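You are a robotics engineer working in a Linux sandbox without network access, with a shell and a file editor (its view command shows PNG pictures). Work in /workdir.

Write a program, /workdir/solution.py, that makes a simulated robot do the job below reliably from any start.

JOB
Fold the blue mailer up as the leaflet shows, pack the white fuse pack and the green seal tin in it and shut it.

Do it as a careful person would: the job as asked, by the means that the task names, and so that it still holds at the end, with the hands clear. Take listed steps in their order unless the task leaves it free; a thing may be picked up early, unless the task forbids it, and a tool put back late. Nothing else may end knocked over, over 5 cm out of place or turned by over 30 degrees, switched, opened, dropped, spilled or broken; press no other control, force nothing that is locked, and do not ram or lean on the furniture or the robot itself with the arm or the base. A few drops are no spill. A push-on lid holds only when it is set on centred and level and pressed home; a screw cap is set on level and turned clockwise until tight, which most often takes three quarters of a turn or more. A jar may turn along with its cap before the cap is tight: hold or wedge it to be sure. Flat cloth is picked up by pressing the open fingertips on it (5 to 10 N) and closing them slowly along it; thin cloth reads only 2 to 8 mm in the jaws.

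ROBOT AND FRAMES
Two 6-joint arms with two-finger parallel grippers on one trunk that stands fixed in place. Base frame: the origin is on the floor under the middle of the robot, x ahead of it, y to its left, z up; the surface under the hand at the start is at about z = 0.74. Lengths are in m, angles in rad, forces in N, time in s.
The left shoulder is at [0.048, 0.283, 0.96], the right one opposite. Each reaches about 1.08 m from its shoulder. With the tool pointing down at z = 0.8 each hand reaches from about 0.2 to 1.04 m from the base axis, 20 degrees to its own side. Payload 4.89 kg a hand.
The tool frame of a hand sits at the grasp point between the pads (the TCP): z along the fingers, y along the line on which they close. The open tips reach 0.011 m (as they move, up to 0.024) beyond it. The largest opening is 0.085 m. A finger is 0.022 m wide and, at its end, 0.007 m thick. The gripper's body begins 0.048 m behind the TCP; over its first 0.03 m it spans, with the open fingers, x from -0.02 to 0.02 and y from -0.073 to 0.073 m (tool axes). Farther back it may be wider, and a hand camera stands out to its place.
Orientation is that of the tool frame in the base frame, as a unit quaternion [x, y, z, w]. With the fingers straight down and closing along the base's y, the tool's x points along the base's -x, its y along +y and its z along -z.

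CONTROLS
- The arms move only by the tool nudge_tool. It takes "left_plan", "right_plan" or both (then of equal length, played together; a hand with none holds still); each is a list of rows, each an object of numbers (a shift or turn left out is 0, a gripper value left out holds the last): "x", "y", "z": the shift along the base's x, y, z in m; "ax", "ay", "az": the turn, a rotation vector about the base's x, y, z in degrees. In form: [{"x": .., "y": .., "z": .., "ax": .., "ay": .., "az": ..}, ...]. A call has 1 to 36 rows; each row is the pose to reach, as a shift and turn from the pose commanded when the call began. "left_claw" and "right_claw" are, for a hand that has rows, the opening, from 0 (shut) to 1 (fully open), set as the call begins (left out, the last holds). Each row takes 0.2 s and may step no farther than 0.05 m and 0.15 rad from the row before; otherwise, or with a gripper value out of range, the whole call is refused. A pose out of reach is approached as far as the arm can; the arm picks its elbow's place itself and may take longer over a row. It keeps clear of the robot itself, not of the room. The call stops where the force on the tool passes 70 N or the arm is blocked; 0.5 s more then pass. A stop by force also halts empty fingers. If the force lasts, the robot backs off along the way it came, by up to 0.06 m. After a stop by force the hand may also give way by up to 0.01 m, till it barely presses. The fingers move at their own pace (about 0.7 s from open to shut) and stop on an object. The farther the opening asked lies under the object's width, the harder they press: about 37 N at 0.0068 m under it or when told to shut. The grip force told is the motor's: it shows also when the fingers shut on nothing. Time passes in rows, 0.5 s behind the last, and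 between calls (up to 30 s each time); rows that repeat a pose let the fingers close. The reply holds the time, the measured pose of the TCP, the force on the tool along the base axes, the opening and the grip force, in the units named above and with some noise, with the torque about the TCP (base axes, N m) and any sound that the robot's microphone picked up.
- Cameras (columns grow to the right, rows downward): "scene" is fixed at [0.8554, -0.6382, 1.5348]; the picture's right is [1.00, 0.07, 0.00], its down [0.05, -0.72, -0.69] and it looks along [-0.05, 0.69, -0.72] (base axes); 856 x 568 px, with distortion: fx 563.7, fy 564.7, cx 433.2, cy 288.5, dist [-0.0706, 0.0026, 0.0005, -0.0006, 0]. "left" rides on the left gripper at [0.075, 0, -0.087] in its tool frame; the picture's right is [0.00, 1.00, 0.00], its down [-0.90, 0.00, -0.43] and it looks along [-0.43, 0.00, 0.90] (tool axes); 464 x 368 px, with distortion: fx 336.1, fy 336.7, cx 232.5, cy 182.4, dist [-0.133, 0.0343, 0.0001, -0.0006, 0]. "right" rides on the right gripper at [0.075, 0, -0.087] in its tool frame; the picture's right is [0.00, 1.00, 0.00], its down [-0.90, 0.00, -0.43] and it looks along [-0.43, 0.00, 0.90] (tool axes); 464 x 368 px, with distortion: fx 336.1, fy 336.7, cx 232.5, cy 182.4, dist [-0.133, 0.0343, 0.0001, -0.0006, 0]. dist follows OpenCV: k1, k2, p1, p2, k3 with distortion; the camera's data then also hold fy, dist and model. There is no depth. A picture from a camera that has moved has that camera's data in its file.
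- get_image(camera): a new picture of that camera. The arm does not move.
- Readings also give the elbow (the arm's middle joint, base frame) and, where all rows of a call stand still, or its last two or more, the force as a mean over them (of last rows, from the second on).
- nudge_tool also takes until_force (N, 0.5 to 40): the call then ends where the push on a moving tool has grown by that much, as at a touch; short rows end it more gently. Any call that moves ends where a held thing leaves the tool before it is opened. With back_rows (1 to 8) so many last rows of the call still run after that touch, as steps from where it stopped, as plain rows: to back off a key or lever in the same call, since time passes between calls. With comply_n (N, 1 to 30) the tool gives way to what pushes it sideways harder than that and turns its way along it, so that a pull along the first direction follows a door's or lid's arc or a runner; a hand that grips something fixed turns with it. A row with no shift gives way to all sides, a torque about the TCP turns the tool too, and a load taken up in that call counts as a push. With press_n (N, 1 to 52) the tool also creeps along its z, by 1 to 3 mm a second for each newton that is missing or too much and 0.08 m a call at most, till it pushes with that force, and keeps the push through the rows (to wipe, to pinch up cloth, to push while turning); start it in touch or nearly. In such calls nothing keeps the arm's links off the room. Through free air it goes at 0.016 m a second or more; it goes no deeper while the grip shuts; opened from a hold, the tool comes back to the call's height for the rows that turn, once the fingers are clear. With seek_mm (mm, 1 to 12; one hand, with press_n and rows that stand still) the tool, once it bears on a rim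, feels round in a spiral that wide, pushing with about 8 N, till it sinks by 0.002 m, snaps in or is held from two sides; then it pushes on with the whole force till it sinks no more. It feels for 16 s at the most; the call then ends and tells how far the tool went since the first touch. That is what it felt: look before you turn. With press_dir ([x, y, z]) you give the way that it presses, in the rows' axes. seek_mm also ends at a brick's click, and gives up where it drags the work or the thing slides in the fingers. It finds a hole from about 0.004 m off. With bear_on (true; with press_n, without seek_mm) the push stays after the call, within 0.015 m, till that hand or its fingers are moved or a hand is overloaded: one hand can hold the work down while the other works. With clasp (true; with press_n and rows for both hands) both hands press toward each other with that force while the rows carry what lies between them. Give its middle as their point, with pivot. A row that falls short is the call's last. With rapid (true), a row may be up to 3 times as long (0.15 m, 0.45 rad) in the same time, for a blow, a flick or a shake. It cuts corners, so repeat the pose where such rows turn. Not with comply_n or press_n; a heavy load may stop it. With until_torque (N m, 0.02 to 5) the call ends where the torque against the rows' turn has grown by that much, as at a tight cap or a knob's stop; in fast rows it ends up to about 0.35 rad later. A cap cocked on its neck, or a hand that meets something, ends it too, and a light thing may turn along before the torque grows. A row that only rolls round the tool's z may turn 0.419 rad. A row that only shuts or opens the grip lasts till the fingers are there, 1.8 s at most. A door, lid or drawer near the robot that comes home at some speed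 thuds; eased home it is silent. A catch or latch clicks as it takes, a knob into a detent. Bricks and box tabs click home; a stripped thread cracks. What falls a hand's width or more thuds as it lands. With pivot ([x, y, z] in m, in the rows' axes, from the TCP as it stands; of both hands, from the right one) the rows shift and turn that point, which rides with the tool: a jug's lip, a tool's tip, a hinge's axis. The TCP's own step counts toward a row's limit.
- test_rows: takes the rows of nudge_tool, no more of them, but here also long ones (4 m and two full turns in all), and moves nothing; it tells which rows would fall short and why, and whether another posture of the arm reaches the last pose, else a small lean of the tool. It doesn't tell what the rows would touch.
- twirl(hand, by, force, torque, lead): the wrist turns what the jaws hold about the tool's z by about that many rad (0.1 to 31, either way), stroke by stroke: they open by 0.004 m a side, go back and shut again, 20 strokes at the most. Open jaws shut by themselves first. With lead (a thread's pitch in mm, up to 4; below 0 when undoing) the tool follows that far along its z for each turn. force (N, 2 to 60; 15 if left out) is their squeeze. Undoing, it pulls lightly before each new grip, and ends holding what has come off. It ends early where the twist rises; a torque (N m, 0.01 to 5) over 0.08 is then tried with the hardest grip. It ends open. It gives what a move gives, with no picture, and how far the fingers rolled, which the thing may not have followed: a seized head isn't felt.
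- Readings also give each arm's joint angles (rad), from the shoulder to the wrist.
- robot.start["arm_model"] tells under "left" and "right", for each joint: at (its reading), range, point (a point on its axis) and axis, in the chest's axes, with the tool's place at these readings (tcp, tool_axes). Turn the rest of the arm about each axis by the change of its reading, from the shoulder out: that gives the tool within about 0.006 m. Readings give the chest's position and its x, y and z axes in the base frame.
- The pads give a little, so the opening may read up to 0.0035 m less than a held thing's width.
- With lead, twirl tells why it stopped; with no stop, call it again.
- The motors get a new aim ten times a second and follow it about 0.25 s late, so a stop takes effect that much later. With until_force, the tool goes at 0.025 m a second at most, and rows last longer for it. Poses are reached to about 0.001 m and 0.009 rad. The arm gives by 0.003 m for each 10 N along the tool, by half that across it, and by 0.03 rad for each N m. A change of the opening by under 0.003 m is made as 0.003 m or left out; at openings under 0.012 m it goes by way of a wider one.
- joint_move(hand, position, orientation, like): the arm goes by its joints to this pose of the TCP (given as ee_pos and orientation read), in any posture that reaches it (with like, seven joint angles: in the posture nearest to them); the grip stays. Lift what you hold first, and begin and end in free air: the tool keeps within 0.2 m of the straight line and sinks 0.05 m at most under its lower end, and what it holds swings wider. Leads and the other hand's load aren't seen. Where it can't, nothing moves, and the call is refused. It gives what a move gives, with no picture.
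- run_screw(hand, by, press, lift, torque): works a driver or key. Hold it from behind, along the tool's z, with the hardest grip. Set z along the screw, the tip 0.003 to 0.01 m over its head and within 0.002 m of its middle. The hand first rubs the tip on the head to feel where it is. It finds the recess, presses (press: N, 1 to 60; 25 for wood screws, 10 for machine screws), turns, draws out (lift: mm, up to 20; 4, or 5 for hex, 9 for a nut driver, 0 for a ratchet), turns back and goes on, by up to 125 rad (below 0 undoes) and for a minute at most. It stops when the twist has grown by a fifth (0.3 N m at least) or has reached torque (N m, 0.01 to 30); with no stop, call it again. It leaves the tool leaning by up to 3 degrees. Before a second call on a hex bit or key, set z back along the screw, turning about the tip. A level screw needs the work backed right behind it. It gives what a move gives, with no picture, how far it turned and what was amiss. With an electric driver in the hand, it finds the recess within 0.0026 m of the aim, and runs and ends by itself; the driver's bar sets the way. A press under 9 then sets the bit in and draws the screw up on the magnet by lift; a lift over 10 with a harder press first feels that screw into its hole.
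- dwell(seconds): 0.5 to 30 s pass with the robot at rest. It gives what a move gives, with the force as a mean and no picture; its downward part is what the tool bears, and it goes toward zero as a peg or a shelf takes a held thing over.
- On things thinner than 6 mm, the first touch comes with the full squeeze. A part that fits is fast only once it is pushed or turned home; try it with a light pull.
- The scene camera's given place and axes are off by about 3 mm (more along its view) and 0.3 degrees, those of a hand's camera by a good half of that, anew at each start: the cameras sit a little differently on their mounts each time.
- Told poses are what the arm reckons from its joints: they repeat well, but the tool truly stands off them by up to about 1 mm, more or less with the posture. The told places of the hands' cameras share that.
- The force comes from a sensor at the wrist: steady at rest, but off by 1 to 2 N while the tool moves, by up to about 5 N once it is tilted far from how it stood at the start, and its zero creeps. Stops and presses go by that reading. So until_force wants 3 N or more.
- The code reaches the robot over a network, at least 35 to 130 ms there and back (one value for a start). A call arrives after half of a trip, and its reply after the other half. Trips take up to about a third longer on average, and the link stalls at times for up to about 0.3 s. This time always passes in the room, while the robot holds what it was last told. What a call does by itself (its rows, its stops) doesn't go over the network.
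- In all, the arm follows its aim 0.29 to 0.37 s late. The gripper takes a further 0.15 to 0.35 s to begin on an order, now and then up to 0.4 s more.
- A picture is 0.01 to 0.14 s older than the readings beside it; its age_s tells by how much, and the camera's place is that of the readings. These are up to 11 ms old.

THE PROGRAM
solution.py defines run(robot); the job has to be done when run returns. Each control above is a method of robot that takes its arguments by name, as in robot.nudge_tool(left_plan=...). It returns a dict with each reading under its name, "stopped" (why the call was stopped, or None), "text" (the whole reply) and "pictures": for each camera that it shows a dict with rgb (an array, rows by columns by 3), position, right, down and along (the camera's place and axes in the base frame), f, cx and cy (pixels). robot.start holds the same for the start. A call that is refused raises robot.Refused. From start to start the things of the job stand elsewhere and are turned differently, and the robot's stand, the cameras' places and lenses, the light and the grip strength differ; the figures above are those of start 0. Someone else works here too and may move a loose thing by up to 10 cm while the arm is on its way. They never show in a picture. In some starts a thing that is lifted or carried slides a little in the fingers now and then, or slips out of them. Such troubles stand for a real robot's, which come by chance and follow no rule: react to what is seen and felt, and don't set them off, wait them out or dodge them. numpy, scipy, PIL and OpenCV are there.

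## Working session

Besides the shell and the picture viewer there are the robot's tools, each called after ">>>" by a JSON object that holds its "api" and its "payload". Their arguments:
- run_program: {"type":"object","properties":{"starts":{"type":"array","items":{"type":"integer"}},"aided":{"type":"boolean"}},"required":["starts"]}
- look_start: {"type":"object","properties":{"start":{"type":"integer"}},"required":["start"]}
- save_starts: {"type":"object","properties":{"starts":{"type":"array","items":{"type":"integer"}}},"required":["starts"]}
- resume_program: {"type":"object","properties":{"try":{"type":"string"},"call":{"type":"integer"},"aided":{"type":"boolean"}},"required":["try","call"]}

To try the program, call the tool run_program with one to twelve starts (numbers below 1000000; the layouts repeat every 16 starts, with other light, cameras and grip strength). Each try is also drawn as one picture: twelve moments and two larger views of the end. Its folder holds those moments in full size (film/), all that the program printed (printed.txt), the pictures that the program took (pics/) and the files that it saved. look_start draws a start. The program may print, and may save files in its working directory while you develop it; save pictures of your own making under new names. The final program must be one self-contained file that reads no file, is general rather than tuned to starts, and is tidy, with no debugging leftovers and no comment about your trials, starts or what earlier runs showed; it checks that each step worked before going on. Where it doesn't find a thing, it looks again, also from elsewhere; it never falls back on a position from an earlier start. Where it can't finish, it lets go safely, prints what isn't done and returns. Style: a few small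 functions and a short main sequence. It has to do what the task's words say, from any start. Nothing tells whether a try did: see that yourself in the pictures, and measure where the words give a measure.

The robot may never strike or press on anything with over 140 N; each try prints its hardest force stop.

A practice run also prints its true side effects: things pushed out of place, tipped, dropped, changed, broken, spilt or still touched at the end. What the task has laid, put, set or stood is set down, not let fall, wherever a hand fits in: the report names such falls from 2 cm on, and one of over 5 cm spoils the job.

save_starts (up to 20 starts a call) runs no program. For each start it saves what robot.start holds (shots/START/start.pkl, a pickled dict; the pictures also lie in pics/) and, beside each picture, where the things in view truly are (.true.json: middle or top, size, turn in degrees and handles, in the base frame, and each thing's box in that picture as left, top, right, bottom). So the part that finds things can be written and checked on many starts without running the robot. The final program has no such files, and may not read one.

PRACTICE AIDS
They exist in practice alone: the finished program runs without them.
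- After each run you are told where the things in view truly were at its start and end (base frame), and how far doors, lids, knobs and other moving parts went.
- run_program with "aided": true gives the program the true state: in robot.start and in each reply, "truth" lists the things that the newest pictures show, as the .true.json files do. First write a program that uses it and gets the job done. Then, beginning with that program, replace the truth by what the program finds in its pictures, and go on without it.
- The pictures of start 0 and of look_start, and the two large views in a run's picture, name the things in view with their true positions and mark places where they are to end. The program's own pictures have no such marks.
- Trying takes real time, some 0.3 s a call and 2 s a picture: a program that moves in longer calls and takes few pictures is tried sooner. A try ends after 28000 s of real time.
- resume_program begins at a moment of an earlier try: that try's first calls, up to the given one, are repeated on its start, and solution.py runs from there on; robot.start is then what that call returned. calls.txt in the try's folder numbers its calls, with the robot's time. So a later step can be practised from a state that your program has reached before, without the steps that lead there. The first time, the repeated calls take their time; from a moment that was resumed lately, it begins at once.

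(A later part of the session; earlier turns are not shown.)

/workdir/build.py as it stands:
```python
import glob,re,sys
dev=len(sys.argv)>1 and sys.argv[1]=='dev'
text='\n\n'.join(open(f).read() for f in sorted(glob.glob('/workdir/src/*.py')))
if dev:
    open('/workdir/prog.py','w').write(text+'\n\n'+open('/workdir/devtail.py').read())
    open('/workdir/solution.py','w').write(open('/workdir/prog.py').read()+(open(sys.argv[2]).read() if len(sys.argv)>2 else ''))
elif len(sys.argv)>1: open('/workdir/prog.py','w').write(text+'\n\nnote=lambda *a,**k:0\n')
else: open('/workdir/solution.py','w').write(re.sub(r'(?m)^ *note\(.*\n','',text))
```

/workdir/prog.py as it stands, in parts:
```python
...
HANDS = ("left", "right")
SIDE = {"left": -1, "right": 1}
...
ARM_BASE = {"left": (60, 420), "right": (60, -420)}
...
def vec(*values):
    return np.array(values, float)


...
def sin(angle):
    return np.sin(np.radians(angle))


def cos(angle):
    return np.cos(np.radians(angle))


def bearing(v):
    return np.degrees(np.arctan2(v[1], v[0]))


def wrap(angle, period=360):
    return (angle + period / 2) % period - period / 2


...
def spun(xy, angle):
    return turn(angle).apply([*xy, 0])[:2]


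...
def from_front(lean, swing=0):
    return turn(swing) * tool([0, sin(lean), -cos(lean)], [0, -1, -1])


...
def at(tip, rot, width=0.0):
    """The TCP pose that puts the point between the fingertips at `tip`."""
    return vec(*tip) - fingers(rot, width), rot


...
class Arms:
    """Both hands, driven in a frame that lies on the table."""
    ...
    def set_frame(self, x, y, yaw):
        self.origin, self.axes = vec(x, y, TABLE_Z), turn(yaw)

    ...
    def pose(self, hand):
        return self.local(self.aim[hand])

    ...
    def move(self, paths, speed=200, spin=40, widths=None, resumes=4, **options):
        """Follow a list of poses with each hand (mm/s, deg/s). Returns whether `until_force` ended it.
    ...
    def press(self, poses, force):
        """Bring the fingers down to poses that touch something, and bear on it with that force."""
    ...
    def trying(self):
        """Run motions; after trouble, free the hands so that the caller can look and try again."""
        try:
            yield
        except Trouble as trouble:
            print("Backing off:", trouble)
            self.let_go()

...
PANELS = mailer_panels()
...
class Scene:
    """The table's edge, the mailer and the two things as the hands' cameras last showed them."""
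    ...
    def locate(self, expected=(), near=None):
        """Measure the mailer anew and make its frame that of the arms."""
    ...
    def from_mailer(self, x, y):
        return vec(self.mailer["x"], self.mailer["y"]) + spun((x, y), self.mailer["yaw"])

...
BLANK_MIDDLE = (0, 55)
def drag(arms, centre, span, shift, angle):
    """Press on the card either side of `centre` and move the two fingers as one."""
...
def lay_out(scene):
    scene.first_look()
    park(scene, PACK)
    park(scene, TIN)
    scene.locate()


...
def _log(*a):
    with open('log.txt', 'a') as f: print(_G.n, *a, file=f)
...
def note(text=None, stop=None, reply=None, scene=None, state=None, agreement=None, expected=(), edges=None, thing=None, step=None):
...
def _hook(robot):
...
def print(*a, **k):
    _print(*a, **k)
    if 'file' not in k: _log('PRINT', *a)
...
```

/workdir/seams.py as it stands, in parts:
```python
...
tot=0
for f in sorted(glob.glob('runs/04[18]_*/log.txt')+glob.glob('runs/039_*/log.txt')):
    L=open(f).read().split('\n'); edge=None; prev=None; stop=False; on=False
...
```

```bash
cd /workdir; python3 build.py lib; cat > stops.py <<'EOF'
import sys,re,glob
import numpy as np, cv2
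from prog import *
img=np.full((1000,1100,3),255,np.uint8)
P=lambda p:(int(550+2.3*p[0]),int(700-2.3*p[1]))
for n,(par,pt,ax,o) in PANELS.items(): cv2.polylines(img,[np.array([P(p) for p in o])],True,(150,150,150),1)
rows=[]
for d in sorted(glob.glob('/workdir/runs/%s_start*'%sys.argv[1])):
    cur=None; loc=None
    for l in open(d+'/log.txt'):
        if ' LOC ' in l:
            loc=np.array(l.split('LOC')[1].split('err')[0].strip(' []').split(),float)
            if cur: cur['end']=loc; rows.append(cur); cur=None
        if 'STROKE' in l:
            t=l.split('STROKE')[1].replace('[',' ').replace(']',' ').split()
            cur=dict(d=d[-8:],i=int(t[0]),speed=int(t[1]),shift=vec(*t[2:4])/0.92,angle=float(t[4])/0.65,start=loc,stop=None)
        if 'STOP' in l and 'limit' in l and cur:
            m=re.search(r'row (\d+) \((\w+)',l); cur['stop']=(int(m.group(1)),m.group(2))
for r in rows:
    s=r['start']; c=s[:2]+spun(BLANK_MIDDLE,s[2]); txt=''
    for hand in HANDS:
        pts=[]
        kk=1 if not r['stop'] else min(1,r['stop'][0]*r['speed']/5/(np.linalg.norm(r['shift'])+abs(r['angle'])*0.8))
        for k,m in ((0,s),(kk,r['end'])):
            xy=c+k*r['shift']+spun([0,-SIDE[hand]*100],(k-.5)*r['angle'])
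            b=bearing(xy-ARM_BASE[hand]); e=xy-10.8*vec(cos(b),sin(b))
            pts.append(spun(e-m[:2],-m[2]))
        col=(200,200,200) if not r['stop'] else (0,0,255) if r['stop'][1]==hand else (255,120,0)
        cv2.line(img,P(pts[0]),P(pts[1]),col,1 if not r['stop'] else 2); 
        if r['stop']:
            cv2.circle(img,P(pts[1]),4,col,-1); txt+=f" {hand} {pts[0].round()}->{pts[1].round()} rel {(b-m[2])%90:.0f}"
    if r['stop']: print(r['d'],r['i'],r['stop'],round(s[2]),txt)
print(np.histogram([r['start'][2]%90 for r in rows],np.arange(0,91,10))[0])
print(np.histogram([r['start'][2]%90 for r in rows if r['stop']],np.arange(0,91,10))[0])
cv2.imwrite('view/stops.png',img)
EOF
python3 stops.py 054
```

```text
4_start1 13 (17, 'right') 136  left [ 39. -36.]->[64. 24.] rel 76 right [-27. 161.]->[-79. 175.] rel 38
_start10 1 (10, 'right') -142  left [-56. -34.]->[-29.   6.] rel 25 right [ 72. 132.]->[ 97. 173.] rel 73
_start10 6 (9, 'left') -149  left [-88.  10.]->[-34.  61.] rel 75 right [104.  89.]->[173.  35.] rel 35
_start10 16 (4, 'left') -46  left [-82. 121.]->[-106.  148.] rel 21 right [ 68. -24.]->[45.  4.] rel 71
_start10 17 (3, 'right') -46  left [-83. 121.]->[-71. 113.] rel 18 right [ 68. -24.]->[ 79. -32.] rel 67
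_start10 18 (4, 'left') -46  left [-82. 121.]->[-95. 133.] rel 20 right [ 68. -24.]->[ 55. -12.] rel 69
_start10 34 (15, 'right') 29  left [ 68. 131.]->[ 66. 164.] rel 26 right [-85. -11.]->[-62.  -1.] rel 76
_start10 55 (10, 'right') 129  left [ 47. -32.]->[ 48. -11.] rel 23 right [-36. 159.]->[-74. 159.] rel 73
_start14 2 (16, 'right') 28  left [ 41. 152.]->[ 56. 177.] rel 39 right [-58. -32.]->[-46.  -6.] rel 88
_start14 36 (7, 'right') 219  left [-58. -33.]->[-80. -69.] rel 28 right [ 73. 130.]->[50. 95.] rel 77
_start14 38 (7, 'right') 217  left [-56. -35.]->[-65. -50.] rel 27 right [ 71. 132.]->[ 61. 117.] rel 77
_start14 55 (33, 'right') 318  left [-32. 149.]->[-47.  86.] rel 75 right [ 18. -53.]->[ 96. -65.] rel 35
4_start6 2 (5, 'right') -218  left [ 72. -22.]->[ 88. -30.] rel 12 right [-56. 143.]->[-40. 135.] rel 61
4_start6 30 (24, 'left') -142  left [-57. -34.]->[-70. -56.] rel 34 right [ 72. 131.]->[ 54. 112.] rel 82
4_start6 55 (17, 'right') -47  left [-40. 145.]->[-49. 105.] rel 11 right [ 28. -51.]->[ 84. -56.] rel 61
[16 21 18 32 43 12 19 25 38]
[0 0 2 6 6 1 0 0 0]
```

View /workdir/view/stops.png

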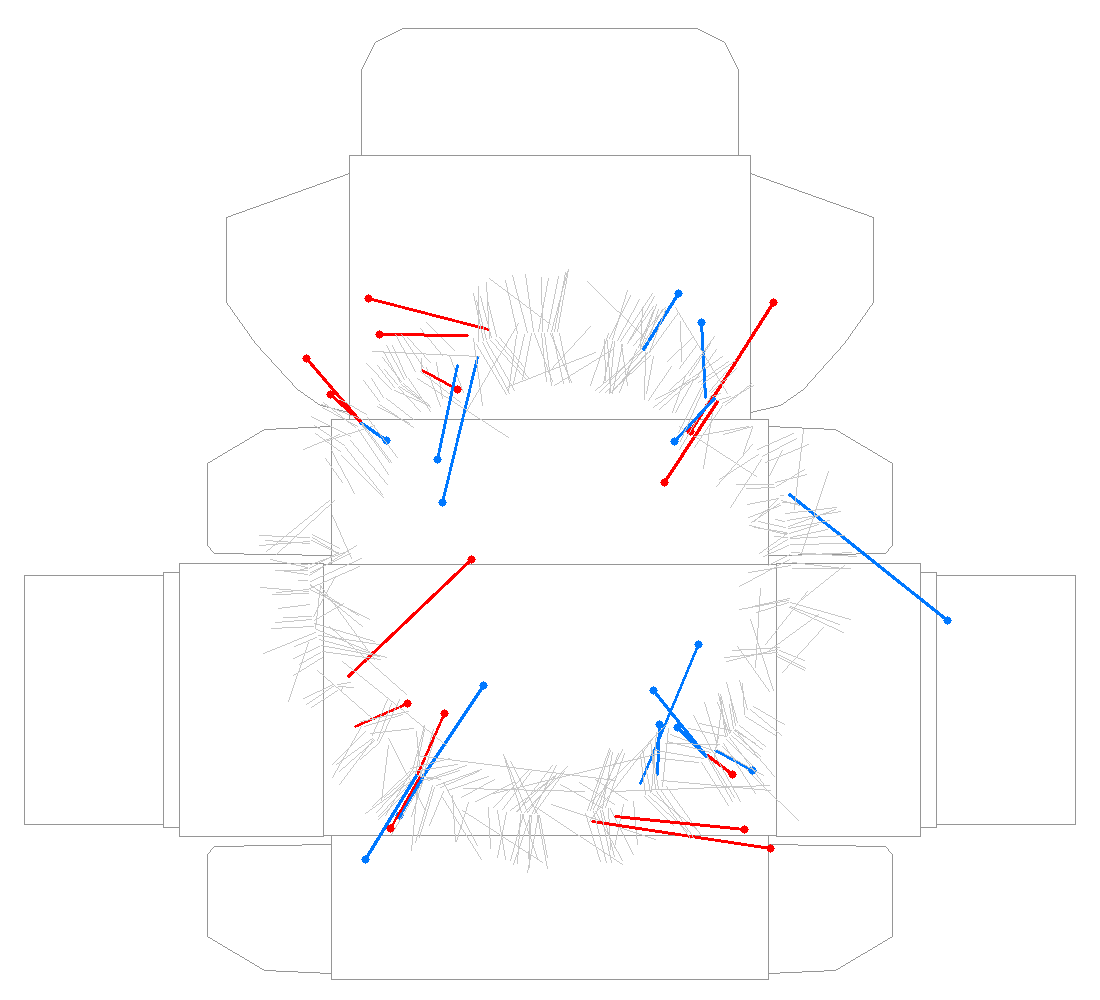

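```bash
cd /workdir; cat runs/045_start22/log.txt | cut -c1-150 | head -20; cat runs/053_start22/log.txt | cut -c1-150 | sed -n 1,45p | awk 'NR%3==1'; grep -n "STROKE\|STOP" runs/054_start10/log.txt | cut -c1-100 | sed -n 17,26p
```

```text
39    rows 20 l[-5  2 12]w0 r[-1  1 12]w0
40    [0.814, -0.127, 0.741] 140.0 0 finger in box [-64.6 131.3] z 4.6 {} l[-5  2 12]w0 r[-1  1 12]w0
41    row 1 l[-5  2 12]w0 r[-1  0 12]w0
42    row 2 l[ 1 -4 11]w0 r[ 1 -5 12]w0
43    row 3 l[ 2 -4  8]w0 r[ 1 -4 12]w0
44    STOP stopped in row 1 (right hand): the force on the tool passed its limit at 70 N (the readings are from after the l[0 0 0]w0 r[0 1 1]w0 []
44    row 4 l[0 0 0]w0 r[0 1 1]w0
40 0 [-1.  1. 13.] [-17.  36.  -3.] w 0.0 f 12.3 lag [ 0.5 -0.3  6.6]
43 3 [ 2. -5. 12.] [-10.  27.   3.] w 0.0 f 11.9 lag [ 1.9 -2.6  6.4]
46 6 [ 2. -6. 12.] [-18.  24.   4.] w 0.0 f 12.6 lag [ 1.9 -2.7  6.5]
49 9 [ 2. -6. 12.] [-13.  20.   4.] w 0.0 f 12.1 lag [ 1.9 -2.1  6.5]
52 12 [ 2. -6. 11.] [-18.  23.   3.] w 0.0 f 11.9 lag [ 1.8 -2.2  6.4]
55 15 [ 2. -5. 12.] [-14.  17.   2.] w 0.0 f 12.7 lag [ 1.5 -1.7  6.6]
58 18 [ 3. -6. 12.] [-13.  22.   3.] w 0.0 f 12.4 lag [ 1.8 -2.3  6.4]
61 21 [ 2. -5. 12.] [-18.  21.   4.] w 0.0 f 12.3 lag [ 1.7 -1.7  6.5]
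64 24 [ 2. -6. 12.] [-16.  25.   4.] w 0.0 f 11.7 lag [ 1.8 -1.7  6.6]
67 27 [ 2. -6. 12.] [-13.  20.   3.] w 0.0 f 11.8 lag [ 1.9 -1.5  6.6]
70 30 [ 3. -5. 12.] [-16.  24.   1.] w 0.0 f 12.2 lag [ 1.5 -1.6  6.3]
73 33 [ 3. -6. 13.] [-15.  16.   2.] w 0.0 f 12.2 lag [ 1.9 -1.1  6.5]
76 36 [ 3. -5. 13.] [-17.  28.   1.] w 0.0 f 11.7 lag [ 2.3 -1.3  6.5]
79 39 [ 1. -5. 14.] [-25.  30.   4.] w 0.0 f 11.9 lag [ 2.4 -1.3  6.3]
82 42 [ 2. -5. 13.] [-17.  24.   3.] w 0.0 f 12.3 lag [ 2.2 -0.9  6.5]
43:192 STROKE 14 25 [ 11.6 100. ] 0
45:202 STROKE 15 25 [  0.4 -99.9] 0
47:212 STROKE 16 50 [ 9.8 96.9] 0
48:217    STOP stopped in row 4 (left hand): the force on the tool passed its limit at 70 N (the rea
51:226 STROKE 17 50 [  2.3 -16.2] 0
52:231    STOP stopped in row 3 (right hand): the force on the tool passed its limit at 70 N (the re
55:240 STROKE 18 25 [ 3.4 97.7] 0
56:245    STOP stopped in row 4 (left hand): the force on the tool passed its limit at 70 N (the rea
59:254 STROKE 19 25 [ 11.1 -14.4] 0
61:264 STROKE 20 50 [-11.8 108.6] 44.99598526457616
```

```bash
cd /workdir
cat > snip.py <<'EOF'

def drag2(arms, centre, span, shift, force, lean, width):
    def poses(k, z):
        result = {}
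        for hand in HANDS:
            xy = centre + k * shift + vec(0, -SIDE[hand] * span)
            rot = from_front(lean, bearing(xy - ARM_BASE[hand]) - 90)
            result[hand] = at([*xy, z - rot.apply([11, 0, 0])[2]], rot, width)
        return result
    arms.set_frame(0, 0, 0)
    arms.move({hand: [poses(0, 130)[hand], poses(0, 30)[hand]] for hand in HANDS}, widths=dict.fromkeys(HANDS, width))
    arms.press(poses(0, 3), force)
    note(text='pressing')
    depth = {hand: arms.pose(hand)[0][2] - poses(0, 0)[hand][0][2] for hand in HANDS}
    arms.move({hand: [poses(k, depth[hand])[hand] for k in (0, 1)] for hand in HANDS}, speed=50)
    note(text='dragged')
    arms.move({hand: [poses(1, 8)[hand]] for hand in HANDS}, speed=40)
    arms.move({hand: [poses(1, 130)[hand]] for hand in HANDS})


def run(robot):
    global _print
    _print = lambda *a, **k: _pr(*a, **k) if 'file' in k else None
    _hook(robot); scene = Scene(Arms(robot)); arms = scene.arms
    lay_out(scene)
    rng = np.random.default_rng(int(scene.mailer['x'] * 10))
    for i in range(72):
        v = (i // 2) % 4
        centre = scene.from_mailer(*BLANK_MIDDLE)
        goal = vec(scene.edge + 170 + rng.uniform(-15, 15), 55 * (-1) ** i)
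        _log('STROKE', i, 50 + v, goal - centre, 0)
        with arms.trying():
            drag2(arms, centre, 100, (goal - centre) / 0.92, *((16, 12, 0), (8, 12, 0), (16, 28, 0), (16, 3, 0))[v])
        scene.locate(near=goal)
_pr = _print
EOF
python3 build.py dev snip.py && python3 -c "import solution"
```

```text
(no output)
```

>>> {"api": "run_program", "payload": {"starts": [6,10,9,3], "aided": true}}

```text
start 6: the program ran to its end; ended at 1177 s after 777 calls; force stops 1, the hardest at 70 N; side effects: none; picture: runs/055_start6/film.png
truly, at the start (base frame, m): blue mailer middle [0.814, -0.127, 0.741], turned 140.0 degrees; white fuse pack middle [0.825, 0.283, 0.749], turned 8.0 degrees; blue mailer inside top [0.811, -0.13, 0.743], turned 140.0 degrees; green seal tin middle [0.652, -0.491, 0.749], turned 42.0 degrees; blue mailer tuck flap middle [0.643, -0.329, 0.741], turned to -0.0 degrees (shut 90.0, open 0.0); blue mailer left lid wing middle [0.782, -0.336, 0.741], turned to 0.0 degrees (shut 90.0, open 0.0); blue mailer right inner wall middle [0.661, 0.002, 0.741], turned to 0.0 degrees (shut 90.0, open 0.0); blue mailer lid middle [0.698, -0.264, 0.741], turned to -0.0 degrees (shut 90.0, open 0.0); blue mailer right wall top middle [0.688, -0.02, 0.741], turned to 0.0 degrees (shut 90.0, open 0.0); blue mailer right front ear middle [0.778, 0.02, 0.741], turned to -0.0 degrees (shut 90.0, open 0.0); blue mailer right outer wall middle [0.714, -0.043, 0.741], turned to -0.0 degrees (shut 90.0, open 0.0); blue mailer left back ear middle [0.849, -0.273, 0.741], turned to 0.0 degrees (shut 90.0, open 0.0); blue mailer back wall middle [0.755, -0.196, 0.741], turned to -0.0 degrees (shut 90.0, open 0.0); blue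 mailer right lid wing middle [0.613, -0.193, 0.741], turned to 0.0 degrees (shut 90.0, open 0.0); blue mailer right back ear middle [0.663, -0.117, 0.741], turned to 0.0 degrees (shut 90.0, open 0.0); blue mailer left outer wall middle [0.913, -0.21, 0.741], turned to -0.0 degrees (shut 90.0, open 0.0)
truly, at the end (base frame, m): blue mailer middle [0.824, -0.03, 0.741], turned 96.0 degrees; white fuse pack middle [0.71, 0.4, 0.749], turned 0.0 degrees; blue mailer inside top [0.82, -0.031, 0.743], turned 96.0 degrees; green seal tin middle [0.652, -0.491, 0.749], turned 42.0 degrees; blue mailer right lid wing middle [0.634, 0.062, 0.742], turned to 0.8 degrees (shut 90.0, open 0.0); blue mailer right back ear middle [0.724, 0.082, 0.742], turned to 0.8 degrees (shut 90.0, open 0.0); blue mailer left lid wing middle [0.655, -0.158, 0.742], turned to 0.3 degrees (shut 90.0, open 0.0); blue mailer left back ear middle [0.747, -0.16, 0.742], turned to -0.0 degrees (shut 90.0, open 0.0); blue mailer right inner wall middle [0.805, 0.168, 0.742], turned to 0.1 degrees (shut 90.0, open 0.0); blue mailer right wall top middle [0.808, 0.134, 0.742], turned to 0.6 degrees (shut 90.0, open 0.0); blue mailer right outer wall middle [0.811, 0.099, 0.742], turned to 0.0 degrees (shut 90.0, open 0.0); blue mailer left inner wall middle [0.843, -0.229, 0.742], turned to 0.0 degrees (shut 90.0, open 0.0); blue mailer lid middle [0.645, -0.048, 0.742], turned to -0.0 degrees (shut 90.0, open 0.0); blue mailer left wall top middle [0.84, -0.195, 0.742], turned to 0.0 degrees (shut 90.0, open 0.0); blue mailer back wall middle [0.734, -0.039, 0.742], turned to 0.0 degrees (shut 90.0, open 0.0); blue mailer left outer wall middle [0.837, -0.16, 0.742], turned to 0.0 degrees (shut 90.0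, open 0.0)
truly, parts that move: blue mailer tuck flap turns from 90 (shut) to 0 (open) degrees: -0 at the start, -0 to 0.6 on the way, 0.4 at the end; blue mailer left lid wing turns from 90 (shut) to 0 (open) degrees: 0 at the start, 0 to 1.3 on the way, 0.3 at the end; blue mailer right inner wall turns from 90 (shut) to 0 (open) degrees: 0 at the start, 0 to 0.1 on the way, 0.1 at the end; blue mailer lid turns from 90 (shut) to 0 (open) degrees: -0 at the start, -0 to 0.1 on the way, -0 at the end; blue mailer right wall top turns from 90 (shut) to 0 (open) degrees: 0 at the start, 0 to 1 on the way, 0.6 at the end; blue mailer right front ear turns from 90 (shut) to 0 (open) degrees: -0 at the start, -0 to 0.7 on the way, 0.5 at the end; blue mailer right outer wall turns from 90 (shut) to 0 (open) degrees: -0 at the start, -0 to 0.2 on the way, 0 at the end; blue mailer left back ear turns from 90 (shut) to 0 (open) degrees: 0 at the start, -0.1 to 1.2 on the way, -0 at the end

start 10: the program ran to its end; ended at 1171 s after 769 calls; force stops 1, the hardest at 70 N; side effects: none; picture: runs/055_start10/film.png
truly, at the start (base frame, m): blue mailer middle [0.772, -0.047, 0.741], turned -142.0 degrees; white fuse pack middle [0.913, 0.344, 0.749], turned 168.0 degrees; blue mailer inside top [0.774, -0.05, 0.743], turned -142.0 degrees; green seal tin middle [0.653, -0.33, 0.749], turned -129.0 degrees; blue mailer right inner wall middle [0.614, -0.169, 0.741], turned to 0.0 degrees (shut 90.0, open 0.0); blue mailer right wall top middle [0.641, -0.148, 0.741], turned to -0.0 degrees (shut 90.0, open 0.0); blue mailer left front ear middle [0.812, 0.098, 0.741], turned to -0.0 degrees (shut 90.0, open 0.0); blue mailer right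 outer wall middle [0.669, -0.127, 0.741], turned to -0.0 degrees (shut 90.0, open 0.0); blue mailer right back ear middle [0.731, -0.192, 0.741], turned to 0.0 degrees (shut 90.0, open 0.0); blue mailer right front ear middle [0.621, -0.051, 0.741], turned to -0.0 degrees (shut 90.0, open 0.0); blue mailer front wall middle [0.716, 0.024, 0.741], turned to 0.0 degrees (shut 90.0, open 0.0); blue mailer right lid wing middle [0.795, -0.257, 0.741], turned to 0.0 degrees (shut 90.0, open 0.0); blue mailer left outer wall middle [0.874, 0.033, 0.741], turned to -0.0 degrees (shut 90.0, open 0.0); blue mailer left wall top middle [0.902, 0.055, 0.741], turned to 0.0 degrees (shut 90.0, open 0.0); blue mailer left inner wall middle [0.929, 0.076, 0.741], turned to 0.0 degrees (shut 90.0, open 0.0); blue mailer back wall middle [0.827, -0.118, 0.741], turned to -0.0 degrees (shut 90.0, open 0.0)
truly, at the end (base frame, m): blue mailer middle [0.776, 0.007, 0.742], turned 154.0 degrees; white fuse pack middle [0.71, 0.4, 0.749], turned -180.0 degrees; blue mailer inside top [0.774, 0.004, 0.743], turned 154.0 degrees; green seal tin middle [0.83, -0.42, 0.749], turned -129.0 degrees; blue mailer tuck flap middle [0.66, -0.231, 0.742], turned to 0.8 degrees (shut 90.0, open 0.0); blue mailer right inner wall middle [0.597, 0.095, 0.742], turned to -0.0 degrees (shut 90.0, open 0.0); blue mailer right wall top middle [0.628, 0.08, 0.742], turned to 0.0 degrees (shut 90.0, open 0.0); blue mailer right front ear middle [0.706, 0.141, 0.742], turned to 0.4 degrees (shut 90.0, open 0.0); blue mailer right outer wall middle [0.659, 0.064, 0.742], turned to 0.1 degrees (shut 90.0, open 0.0); blue mailer lid middle [0.698, -0.154, 0.742], turned to -0.0 degrees (shut 90.0, open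 0.0); blue mailer right lid wing middle [0.598, -0.106, 0.742], turned to 1.1 degrees (shut 90.0, open 0.0); blue mailer right back ear middle [0.628, -0.02, 0.742], turned to 1.0 degrees (shut 90.0, open 0.0); blue mailer left lid wing middle [0.796, -0.203, 0.742], turned to 1.3 degrees (shut 90.0, open 0.0); blue mailer front wall middle [0.816, 0.089, 0.742], turned to 0.4 degrees (shut 90.0, open 0.0); blue mailer back wall middle [0.736, -0.074, 0.742], turned to -0.0 degrees (shut 90.0, open 0.0); blue mailer left back ear middle [0.846, -0.126, 0.742], turned to 1.0 degrees (shut 90.0, open 0.0)
truly, parts that move: blue mailer right inner wall turns from 90 (shut) to 0 (open) degrees: 0 at the start, -0.2 to 0 on the way, -0 at the end; blue mailer right wall top turns from 90 (shut) to 0 (open) degrees: -0 at the start, -0.1 to 0.1 on the way, 0 at the end; blue mailer left front ear turns from 90 (shut) to 0 (open) degrees: -0 at the start, -0 to 0.4 on the way, 0.4 at the end; blue mailer right outer wall turns from 90 (shut) to 0 (open) degrees: -0 at the start, -0 to 0.6 on the way, 0.1 at the end; blue mailer right back ear turns from 90 (shut) to 0 (open) degrees: 0 at the start, 0 to 1.4 on the way, 1 at the end; blue mailer right front ear turns from 90 (shut) to 0 (open) degrees: -0 at the start, -0 to 0.7 on the way, 0.4 at the end; blue mailer front wall turns from 90 (shut) to 0 (open) degrees: 0 at the start, 0 to 0.5 on the way, 0.4 at the end; blue mailer right lid wing turns from 90 (shut) to 0 (open) degrees: 0 at the start, 0 to 1.4 on the way, 1.1 at the end

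start 9: the program ran to its end; ended at 1183 s after 791 calls; force stops 0; side effects: none; picture: runs/055_start9/film.png
truly, at the start (base frame, m): blue mailer middle [0.868, -0.032, 0.741], turned 127.0 degrees; white fuse pack middle [0.705, 0.282, 0.749], turned 61.0 degrees; blue mailer inside top [0.865, -0.035, 0.743], turned 127.0 degrees; green seal tin middle [0.825, -0.389, 0.749], turned 158.0 degrees; blue mailer tuck flap middle [0.658, -0.193, 0.741], turned to -0.0 degrees (shut 90.0, open 0.0); blue mailer left lid wing middle [0.792, -0.229, 0.741], turned to 0.0 degrees (shut 90.0, open 0.0); blue mailer lid middle [0.726, -0.141, 0.741], turned to -0.0 degrees (shut 90.0, open 0.0); blue mailer right inner wall middle [0.748, 0.126, 0.741], turned to 0.0 degrees (shut 90.0, open 0.0); blue mailer right back ear middle [0.724, 0.01, 0.741], turned to 0.0 degrees (shut 90.0, open 0.0); blue mailer right lid wing middle [0.658, -0.054, 0.741], turned to 0.0 degrees (shut 90.0, open 0.0); blue mailer right wall top middle [0.768, 0.099, 0.741], turned to 0.0 degrees (shut 90.0, open 0.0); blue mailer right outer wall middle [0.79, 0.071, 0.741], turned to -0.0 degrees (shut 90.0, open 0.0); blue mailer left back ear middle [0.871, -0.183, 0.741], turned to 0.0 degrees (shut 90.0, open 0.0); blue mailer back wall middle [0.796, -0.087, 0.741], turned to -0.0 degrees (shut 90.0, open 0.0); blue mailer right front ear middle [0.866, 0.118, 0.741], turned to -0.0 degrees (shut 90.0, open 0.0); blue mailer left outer wall middle [0.947, -0.136, 0.741], turned to -0.0 degrees (shut 90.0, open 0.0)
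truly, at the end (base frame, m): blue mailer middle [0.796, -0.047, 0.741], turned 91.0 degrees; white fuse pack middle [0.709, 0.4, 0.749], turned 0.0 degrees; blue mailer inside top [0.792, -0.047, 0.743], turned 91.0 degrees; green seal tin middle [0.825, -0.389, 0.749], turned 158.0 degrees; blue mailer right lid wing middle [0.614, 0.061, 0.742], turned to 0.4 degrees (shut 90.0, open 0.0); blue mailer left lid wing middle [0.617, -0.159, 0.742], turned to 0.2 degrees (shut 90.0, open 0.0); blue mailer right back ear middle [0.705, 0.073, 0.742], turned to 0.4 degrees (shut 90.0, open 0.0); blue mailer left back ear middle [0.708, -0.169, 0.742], turned to 0.0 degrees (shut 90.0, open 0.0); blue mailer right inner wall middle [0.794, 0.152, 0.742], turned to -0.0 degrees (shut 90.0, open 0.0); blue mailer right wall top middle [0.794, 0.118, 0.742], turned to 0.5 degrees (shut 90.0, open 0.0); blue mailer left inner wall middle [0.798, -0.246, 0.742], turned to -0.0 degrees (shut 90.0, open 0.0); blue mailer left wall top middle [0.798, -0.212, 0.742], turned to 0.0 degrees (shut 90.0, open 0.0); blue mailer right outer wall middle [0.794, 0.083, 0.742], turned to 0.0 degrees (shut 90.0, open 0.0); blue mailer left outer wall middle [0.797, -0.177, 0.742], turned to 0.0 degrees (shut 90.0, open 0.0); blue mailer lid middle [0.616, -0.049, 0.741], turned to -0.0 degrees (shut 90.0, open 0.0); blue mailer back wall middle [0.705, -0.048, 0.741], turned to 0.0 degrees (shut 90.0, open 0.0)
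truly, parts that move: blue mailer tuck flap turns from 90 (shut) to 0 (open) degrees: -0 at the start, -0 to -0 on the way, -0 at the end; blue mailer left lid wing turns from 90 (shut) to 0 (open) degrees: 0 at the start, 0 to 0.4 on the way, 0.2 at the end; blue mailer lid turns from 90 (shut) to 0 (open) degrees: -0 at the start, -0 to 0.1 on the way, -0 at the end; blue mailer right inner wall turns from 90 (shut) to 0 (open) degrees: 0 at the start, -0.1 to 0 on the way, -0 at the end; blue mailer right back ear turns from 90 (shut) to 0 (open) degrees: 0 at the start, -0.1 to 0.7 on the way, 0.4 at the end; blue mailer right lid wing turns from 90 (shut) to 0 (open) degrees: 0 at the start, 0 to 0.6 on the way, 0.4 at the end; blue mailer right wall top turns from 90 (shut) to 0 (open) degrees: 0 at the start, 0 to 1.1 on the way, 0.5 at the end; blue mailer right outer wall turns from 90 (shut) to 0 (open) degrees: -0 at the start, -0.1 to 0.1 on the way, 0 at the end

start 3: the program ran to its end; ended at 1152 s after 766 calls; force stops 2, the hardest at 70 N; side effects: none; picture: runs/055_start3/film.png
truly, at the start (base frame, m): blue mailer middle [0.762, -0.128, 0.741], turned -49.0 degrees; white fuse pack middle [0.778, 0.302, 0.749], turned 98.0 degrees; blue mailer inside top [0.765, -0.125, 0.743], turned -49.0 degrees; green seal tin middle [0.804, -0.399, 0.749], turned -124.0 degrees; blue mailer left inner wall middle [0.631, 0.022, 0.741], turned to 0.0 degrees (shut 90.0, open 0.0); blue mailer right front ear middle [0.775, -0.277, 0.741], turned to -0.0 degrees (shut 90.0, open 0.0); blue mailer front wall middle [0.694, -0.187, 0.741], turned to 0.0 degrees (shut 90.0, open 0.0); blue mailer left wall top middle [0.653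, -0.004, 0.741], turned to 0.0 degrees (shut 90.0, open 0.0); blue mailer left outer wall middle [0.676, -0.03, 0.741], turned to -0.0 degrees (shut 90.0, open 0.0); blue mailer left back ear middle [0.749, 0.022, 0.741], turned to 0.0 degrees (shut 90.0, open 0.0); blue mailer left front ear middle [0.615, -0.095, 0.741], turned to -0.0 degrees (shut 90.0, open 0.0); blue mailer right outer wall middle [0.848, -0.225, 0.741], turned to -0.0 degrees (shut 90.0, open 0.0); blue mailer right wall top middle [0.871, -0.251, 0.741], turned to 0.0 degrees (shut 90.0, open 0.0)
truly, at the end (base frame, m): blue mailer middle [0.768, -0.093, 0.742], turned 17.0 degrees; white fuse pack middle [0.713, 0.4, 0.749], turned 179.0 degrees; blue mailer inside top [0.767, -0.089, 0.743], turned 17.0 degrees; green seal tin middle [0.804, -0.399, 0.749], turned -124.0 degrees; blue mailer left front ear middle [0.677, -0.213, 0.742], turned to 0.5 degrees (shut 90.0, open 0.0); blue mailer tuck flap middle [0.692, 0.16, 0.742], turned to 0.8 degrees (shut 90.0, open 0.0); blue mailer left lid wing middle [0.611, 0.048, 0.742], turned to 1.1 degrees (shut 90.0, open 0.0); blue mailer lid middle [0.717, 0.079, 0.742], turned to 0.0 degrees (shut 90.0, open 0.0); blue mailer left wall top middle [0.61, -0.14, 0.742], turned to -0.0 degrees (shut 90.0, open 0.0); blue mailer left inner wall middle [0.577, -0.15, 0.742], turned to -0.1 degrees (shut 90.0, open 0.0); blue mailer left outer wall middle [0.643, -0.13, 0.742], turned to 0.1 degrees (shut 90.0, open 0.0); blue mailer front wall middle [0.794, -0.18, 0.742], turned to 0.0 degrees (shut 90.0, open 0.0); blue mailer back wall middle [0.742, -0.006, 0.742], turned to -0.1 degrees (shut 90.0, open 0.0); blue mailer left back ear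 middle [0.626, -0.042, 0.742], turned to 1.1 degrees (shut 90.0, open 0.0); blue mailer right lid wing middle [0.822, 0.111, 0.742], turned to 1.3 degrees (shut 90.0, open 0.0); blue mailer right back ear middle [0.858, 0.027, 0.742], turned to 1.0 degrees (shut 90.0, open 0.0)
truly, parts that move: blue mailer left inner wall turns from 90 (shut) to 0 (open) degrees: 0 at the start, -0.1 to 0 on the way, -0.1 at the end; blue mailer right front ear turns from 90 (shut) to 0 (open) degrees: -0 at the start, -0 to 0.6 on the way, 0.5 at the end; blue mailer front wall turns from 90 (shut) to 0 (open) degrees: 0 at the start, 0 to 0.6 on the way, 0 at the end; blue mailer left wall top turns from 90 (shut) to 0 (open) degrees: 0 at the start, -0.1 to 0 on the way, -0 at the end; blue mailer left outer wall turns from 90 (shut) to 0 (open) degrees: -0 at the start, -0 to 0.4 on the way, 0.1 at the end; blue mailer left back ear turns from 90 (shut) to 0 (open) degrees: 0 at the start, 0 to 1.4 on the way, 1.1 at the end; blue mailer left front ear turns from 90 (shut) to 0 (open) degrees: -0 at the start, -0 to 0.9 on the way, 0.5 at the end; blue mailer right outer wall turns from 90 (shut) to 0 (open) degrees: -0 at the start, -0 to 0.2 on the way, 0 at the end
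```

```bash
cd /workdir; cat > st2.py <<'EOF'
import sys,re,glob
import numpy as np
from prog import *
rows=[]
for d in sorted(glob.glob('/workdir/runs/%s_start*'%sys.argv[1])):
    cur=None; loc=None
    for l in open(d+'/log.txt'):
        if ' LOC ' in l:
            loc=np.array(l.split('LOC')[1].split('err')[0].strip(' []').split(),float)
            if cur: cur['end']=loc; rows.append(cur); cur=None
        if 'STROKE' in l:
            t=l.split('STROKE')[1].replace('[',' ').replace(']',' ').split()
            cur=dict(d=d[-8:],i=int(t[0]),v=int(t[1])-50,shift=vec(*t[2:4])/0.92,start=loc,stop=None,F=None)
        if 'pressing' in l and cur: cur['F']=[int(x) for x in re.findall(r'(-?\d+)\]w',l)]
        if 'STOP' in l and 'limit' in l and cur: cur['stop']=l[:50]
for v in range(4):
    R=[r for r in rows if r['v']==v]; D=[r for r in R if 27<r['start'][2]%90<53]
    ok=[r for r in R if not r['stop']]
    mid=lambda s:s[:2]+spun(BLANK_MIDDLE,s[2])
    fol=np.array([(mid(r['end'])-mid(r['start']))@r['shift']/(r['shift']@r['shift']) for r in ok])
    dy=np.array([wrap(r['end'][2]-r['start'][2]) for r in ok])
    print(v,len(R),'diag',len(D),'stops',[(r['d'],r['i'],round(r['start'][2])) for r in R if r['stop']],'F',np.mean([r['F'] for r in R if r['F']],0),'follow %.2f+-%.2f min %.2f'%(fol.mean(),fol.std(),fol.min()),'dyaw %.1f+-%.1f'%(dy.mean(),dy.std()), np.abs(dy).max().round(1))
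EOF
python3 st2.py 055; grep -h "PRINT" runs/055*/log.txt | cut -c1-90 | sed 's/^[0-9]* //' | sort | uniq -c
```

```text
0 72 diag 26 stops [('_start10', 0, -142), ('5_start3', 0, -49)] F [14.2 14.1] follow 0.82+-0.03 min 0.77 dyaw -0.2+-1.3 3.6
1 72 diag 26 stops [] F [6.2 6.2] follow 0.77+-0.04 min 0.69 dyaw -0.3+-1.2 3.2
2 72 diag 22 stops [('5_start3', 5, -44)] F [14.2 14. ] follow 0.83+-0.03 min 0.76 dyaw -0.4+-1.5 3.4
3 72 diag 20 stops [('5_start6', 31, -232)] F [14.2 14.4] follow 0.81+-0.04 min 0.74 dyaw -0.2+-1.0 2.6
      1 PRINT Backing off: stopped in row 3 (left hand): the force on the tool passed its limit
      1 PRINT Backing off: stopped in row 4 (left hand): the force on the tool passed its limi
      1 PRINT Backing off: stopped in row 4 (left hand): the force on the tool passed its limit
      1 PRINT Backing off: stopped in row 4 (right hand): the force on the tool passed its limi
```

```bash
cd /workdir
cat > snip.py <<'EOF'

def run(robot):
    global _print
    _print = lambda *a, **k: _pr(*a, **k) if 'file' in k else None
    _hook(robot); scene = Scene(Arms(robot)); arms = scene.arms
    lay_out(scene)
    press = arms.press
    def light(poses, force):
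        press(poses, 8); note(text='pressing')
    arms.press = light
    rng = np.random.default_rng(int(scene.mailer['x'] * 10))
    goal_yaw = scene.mailer['yaw']
    for i in range(76):
        centre = scene.from_mailer(*BLANK_MIDDLE)
        goal = vec(scene.edge + 170 + rng.uniform(-15, 15), 55 * (-1) ** i)
        if i % 9 == 8: goal_yaw += 90 * rng.choice([-1, 1])
        angle = wrap(goal_yaw - scene.mailer['yaw'])
        if abs(angle) > 12: goal[1] = 0
        _log('STROKE', i, 50 + (abs(angle) > 12), goal - centre, angle)
        with arms.trying():
            drag(arms, centre, 100, (goal - centre) / 0.85, np.clip(angle / 0.65, -100, 100))
        scene.locate(near=goal)
_pr = _print
EOF
python3 build.py dev snip.py && python3 -c "import solution"
```

```text
(no output)
```

>>> {"api": "run_program", "payload": {"starts": [6,10,3], "aided": true}}

```text
start 6: the program ran to its end; ended at 1264 s after 798 calls; force stops 0; side effects: none; picture: runs/056_start6/film.png
truly, at the start (base frame, m): blue mailer middle [0.814, -0.127, 0.741], turned 140.0 degrees; white fuse pack middle [0.825, 0.283, 0.749], turned 8.0 degrees; blue mailer inside top [0.811, -0.13, 0.743], turned 140.0 degrees; green seal tin middle [0.652, -0.491, 0.749], turned 42.0 degrees; blue mailer tuck flap middle [0.643, -0.329, 0.741], turned to -0.0 degrees (shut 90.0, open 0.0); blue mailer left lid wing middle [0.782, -0.336, 0.741], turned to 0.0 degrees (shut 90.0, open 0.0); blue mailer right inner wall middle [0.661, 0.002, 0.741], turned to 0.0 degrees (shut 90.0, open 0.0); blue mailer lid middle [0.698, -0.264, 0.741], turned to -0.0 degrees (shut 90.0, open 0.0); blue mailer right wall top middle [0.688, -0.02, 0.741], turned to 0.0 degrees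 (shut 90.0, open 0.0); blue mailer right front ear middle [0.778, 0.02, 0.741], turned to -0.0 degrees (shut 90.0, open 0.0); blue mailer right outer wall middle [0.714, -0.043, 0.741], turned to -0.0 degrees (shut 90.0, open 0.0); blue mailer left back ear middle [0.849, -0.273, 0.741], turned to 0.0 degrees (shut 90.0, open 0.0); blue mailer back wall middle [0.755, -0.196, 0.741], turned to -0.0 degrees (shut 90.0, open 0.0); blue mailer right lid wing middle [0.613, -0.193, 0.741], turned to 0.0 degrees (shut 90.0, open 0.0); blue mailer right back ear middle [0.663, -0.117, 0.741], turned to 0.0 degrees (shut 90.0, open 0.0); blue mailer left outer wall middle [0.913, -0.21, 0.741], turned to -0.0 degrees (shut 90.0, open 0.0)
truly, at the end (base frame, m): blue mailer middle [0.777, -0.004, 0.741], turned 142.0 degrees; white fuse pack middle [0.71, 0.4, 0.749], turned 0.0 degrees; blue mailer inside top [0.774, -0.008, 0.743], turned 142.0 degrees; green seal tin middle [0.652, -0.491, 0.749], turned 42.0 degrees; blue mailer right inner wall middle [0.619, 0.117, 0.742], turned to 0.0 degrees (shut 90.0, open 0.0); blue mailer tuck flap middle [0.615, -0.214, 0.742], turned to 0.4 degrees (shut 90.0, open 0.0); blue mailer right wall top middle [0.646, 0.097, 0.742], turned to -0.0 degrees (shut 90.0, open 0.0); blue mailer right outer wall middle [0.674, 0.075, 0.742], turned to 0.1 degrees (shut 90.0, open 0.0); blue mailer right front ear middle [0.736, 0.14, 0.742], turned to 0.4 degrees (shut 90.0, open 0.0); blue mailer lid middle [0.667, -0.146, 0.742], turned to -0.0 degrees (shut 90.0, open 0.0); blue mailer left lid wing middle [0.754, -0.214, 0.742], turned to 0.4 degrees (shut 90.0, open 0.0); blue mailer right back ear middle [0.626, -0.001, 0.742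], turned to 0.4 degrees (shut 90.0, open 0.0); blue mailer right lid wing middle [0.579, -0.079, 0.742], turned to 0.5 degrees (shut 90.0, open 0.0); blue mailer back wall middle [0.721, -0.076, 0.742], turned to 0.0 degrees (shut 90.0, open 0.0); blue mailer left back ear middle [0.818, -0.149, 0.742], turned to 0.4 degrees (shut 90.0, open 0.0); blue mailer front wall middle [0.832, 0.067, 0.742], turned to 0.2 degrees (shut 90.0, open 0.0)
truly, parts that move: blue mailer tuck flap turns from 90 (shut) to 0 (open) degrees: -0 at the start, -0 to 0.4 on the way, 0.4 at the end; blue mailer left lid wing turns from 90 (shut) to 0 (open) degrees: 0 at the start, 0 to 0.6 on the way, 0.4 at the end; blue mailer right inner wall turns from 90 (shut) to 0 (open) degrees: 0 at the start, 0 to 0.1 on the way, 0 at the end; blue mailer lid turns from 90 (shut) to 0 (open) degrees: -0 at the start, -0 to 0.2 on the way, -0 at the end; blue mailer right wall top turns from 90 (shut) to 0 (open) degrees: 0 at the start, 0 to 0.2 on the way, -0 at the end; blue mailer right front ear turns from 90 (shut) to 0 (open) degrees: -0 at the start, -0 to 0.4 on the way, 0.4 at the end; blue mailer right outer wall turns from 90 (shut) to 0 (open) degrees: -0 at the start, -0 to 0.2 on the way, 0.1 at the end; blue mailer left back ear turns from 90 (shut) to 0 (open) degrees: 0 at the start, 0 to 1 on the way, 0.4 at the end

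start 10: the program ran to its end; ended at 1277 s after 799 calls; force stops 0; side effects: none; picture: runs/056_start10/film.png
truly, at the start (base frame, m): blue mailer middle [0.772, -0.047, 0.741], turned -142.0 degrees; white fuse pack middle [0.913, 0.344, 0.749], turned 168.0 degrees; blue mailer inside top [0.774, -0.05, 0.743], turned -142.0 degrees; green seal tin middle [0.653, -0.33, 0.749], turned -129.0 degrees; blue mailer right inner wall middle [0.614, -0.169, 0.741], turned to 0.0 degrees (shut 90.0, open 0.0); blue mailer right wall top middle [0.641, -0.148, 0.741], turned to -0.0 degrees (shut 90.0, open 0.0); blue mailer left front ear middle [0.812, 0.098, 0.741], turned to -0.0 degrees (shut 90.0, open 0.0); blue mailer right outer wall middle [0.669, -0.127, 0.741], turned to -0.0 degrees (shut 90.0, open 0.0); blue mailer right back ear middle [0.731, -0.192, 0.741], turned to 0.0 degrees (shut 90.0, open 0.0); blue mailer right front ear middle [0.621, -0.051, 0.741], turned to -0.0 degrees (shut 90.0, open 0.0); blue mailer front wall middle [0.716, 0.024, 0.741], turned to 0.0 degrees (shut 90.0, open 0.0); blue mailer right lid wing middle [0.795, -0.257, 0.741], turned to 0.0 degrees (shut 90.0, open 0.0); blue mailer left outer wall middle [0.874, 0.033, 0.741], turned to -0.0 degrees (shut 90.0, open 0.0); blue mailer left wall top middle [0.902, 0.055, 0.741], turned to 0.0 degrees (shut 90.0, open 0.0); blue mailer left inner wall middle [0.929, 0.076, 0.741], turned to 0.0 degrees (shut 90.0, open 0.0); blue mailer back wall middle [0.827, -0.118, 0.741], turned to -0.0 degrees (shut 90.0, open 0.0)
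truly, at the end (base frame, m): blue mailer middle [0.79, -0.092, 0.742], turned 36.0 degrees; white fuse pack middle [0.711, 0.401, 0.749], turned -180.0 degrees; blue mailer inside top [0.787, -0.088, 0.743], turned 36.0 degrees; green seal tin middle [0.83, -0.42, 0.749], turned -129.0 degrees; blue mailer tuck flap middle [0.636, 0.124, 0.742], turned to 0.6 degrees (shut 90.0, open 0.0); blue mailer left inner wall middle [0.628, -0.207, 0.742], turned to -0.0 degrees (shut 90.0, open 0.0); blue mailer left wall top middle [0.656, -0.188, 0.742], turned to 0.1 degrees (shut 90.0, open 0.0); blue mailer left outer wall middle [0.684, -0.167, 0.742], turned to 0.0 degrees (shut 90.0, open 0.0); blue mailer left front ear middle [0.743, -0.235, 0.742], turned to 0.4 degrees (shut 90.0, open 0.0); blue mailer lid middle [0.685, 0.054, 0.741], turned to 0.0 degrees (shut 90.0, open 0.0); blue mailer right lid wing middle [0.775, 0.119, 0.742], turned to 0.7 degrees (shut 90.0, open 0.0); blue mailer left lid wing middle [0.595, -0.009, 0.742], turned to 0.4 degrees (shut 90.0, open 0.0); blue mailer left back ear middle [0.639, -0.09, 0.742], turned to 0.3 degrees (shut 90.0, open 0.0); blue mailer back wall middle [0.737, -0.018, 0.742], turned to -0.0 degrees (shut 90.0, open 0.0); blue mailer right back ear middle [0.836, 0.051, 0.742], turned to 0.6 degrees (shut 90.0, open 0.0); blue mailer front wall middle [0.842, -0.165, 0.742], turned to 0.2 degrees (shut 90.0, open 0.0)
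truly, parts that move: blue mailer right inner wall turns from 90 (shut) to 0 (open) degrees: 0 at the start, 0 to 0.1 on the way, 0 at the end; blue mailer right wall top turns from 90 (shut) to 0 (open) degrees: -0 at the start, -0 to 0.3 on the way, 0.1 at the end; blue mailer left front ear turns from 90 (shut) to 0 (open) degrees: -0 at the start, -0 to 0.4 on the way, 0.4 at the end; blue mailer right outer wall turns from 90 (shut) to 0 (open) degrees: -0 at the start, -0 to 0.2 on the way, 0.2 at the end; blue mailer right back ear turns from 90 (shut) to 0 (open) degrees: 0 at the start, 0 to 1 on the way, 0.6 at the end; blue mailer right front ear turns from 90 (shut) to 0 (open) degrees: -0 at the start, -0 to 0.6 on the way, 0.4 at the end; blue mailer front wall turns from 90 (shut) to 0 (open) degrees: 0 at the start, 0 to 0.2 on the way, 0.2 at the end; blue mailer right lid wing turns from 90 (shut) to 0 (open) degrees: 0 at the start, 0 to 0.7 on the way, 0.7 at the end

start 3: the program ran to its end; ended at 1255 s after 794 calls; force stops 0; side effects: none; picture: runs/056_start3/film.png
truly, at the start (base frame, m): blue mailer middle [0.762, -0.128, 0.741], turned -49.0 degrees; white fuse pack middle [0.778, 0.302, 0.749], turned 98.0 degrees; blue mailer inside top [0.765, -0.125, 0.743], turned -49.0 degrees; green seal tin middle [0.804, -0.399, 0.749], turned -124.0 degrees; blue mailer left inner wall middle [0.631, 0.022, 0.741], turned to 0.0 degrees (shut 90.0, open 0.0); blue mailer right front ear middle [0.775, -0.277, 0.741], turned to -0.0 degrees (shut 90.0, open 0.0); blue mailer front wall middle [0.694, -0.187, 0.741], turned to 0.0 degrees (shut 90.0, open 0.0); blue mailer left wall top middle [0.653, -0.004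, 0.741], turned to 0.0 degrees (shut 90.0, open 0.0); blue mailer left outer wall middle [0.676, -0.03, 0.741], turned to -0.0 degrees (shut 90.0, open 0.0); blue mailer left back ear middle [0.749, 0.022, 0.741], turned to 0.0 degrees (shut 90.0, open 0.0); blue mailer left front ear middle [0.615, -0.095, 0.741], turned to -0.0 degrees (shut 90.0, open 0.0); blue mailer right outer wall middle [0.848, -0.225, 0.741], turned to -0.0 degrees (shut 90.0, open 0.0); blue mailer right wall top middle [0.871, -0.251, 0.741], turned to 0.0 degrees (shut 90.0, open 0.0)
truly, at the end (base frame, m): blue mailer middle [0.715, -0.075, 0.742], turned -49.0 degrees; white fuse pack middle [0.712, 0.4, 0.749], turned 180.0 degrees; blue mailer inside top [0.718, -0.072, 0.743], turned -49.0 degrees; green seal tin middle [0.804, -0.399, 0.749], turned -124.0 degrees; blue mailer left inner wall middle [0.583, 0.075, 0.742], turned to 0.0 degrees (shut 90.0, open 0.0); blue mailer left back ear middle [0.702, 0.075, 0.742], turned to 0.7 degrees (shut 90.0, open 0.0); blue mailer right front ear middle [0.728, -0.225, 0.742], turned to 0.7 degrees (shut 90.0, open 0.0); blue mailer left wall top middle [0.606, 0.049, 0.742], turned to 0.0 degrees (shut 90.0, open 0.0); blue mailer left outer wall middle [0.629, 0.023, 0.742], turned to -0.0 degrees (shut 90.0, open 0.0); blue mailer front wall middle [0.647, -0.134, 0.742], turned to 0.2 degrees (shut 90.0, open 0.0); blue mailer left lid wing middle [0.777, 0.127, 0.742], turned to 0.2 degrees (shut 90.0, open 0.0); blue mailer right outer wall middle [0.801, -0.173, 0.742], turned to 0.1 degrees (shut 90.0, open 0.0); blue mailer right wall top middle [0.824, -0.199, 0.742], turned to 0.1 degrees (shut 90.0, open 0.0); blue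 mailer left front ear middle [0.568, -0.043, 0.742], turned to 0.5 degrees (shut 90.0, open 0.0); blue mailer right inner wall middle [0.846, -0.225, 0.742], turned to -0.0 degrees (shut 90.0, open 0.0); blue mailer back wall middle [0.783, -0.015, 0.742], turned to -0.0 degrees (shut 90.0, open 0.0)
truly, parts that move: blue mailer left inner wall turns from 90 (shut) to 0 (open) degrees: 0 at the start, 0 to 0.1 on the way, 0 at the end; blue mailer right front ear turns from 90 (shut) to 0 (open) degrees: -0 at the start, -0 to 0.7 on the way, 0.7 at the end; blue mailer front wall turns from 90 (shut) to 0 (open) degrees: 0 at the start, 0 to 0.3 on the way, 0.2 at the end; blue mailer left wall top turns from 90 (shut) to 0 (open) degrees: 0 at the start, 0 to 0.3 on the way, 0 at the end; blue mailer left outer wall turns from 90 (shut) to 0 (open) degrees: -0 at the start, -0 to 0.2 on the way, -0 at the end; blue mailer left back ear turns from 90 (shut) to 0 (open) degrees: 0 at the start, 0 to 1.2 on the way, 0.7 at the end; blue mailer left front ear turns from 90 (shut) to 0 (open) degrees: -0 at the start, -0 to 0.5 on the way, 0.5 at the end; blue mailer right outer wall turns from 90 (shut) to 0 (open) degrees: -0 at the start, -0 to 0.2 on the way, 0.1 at the end
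```

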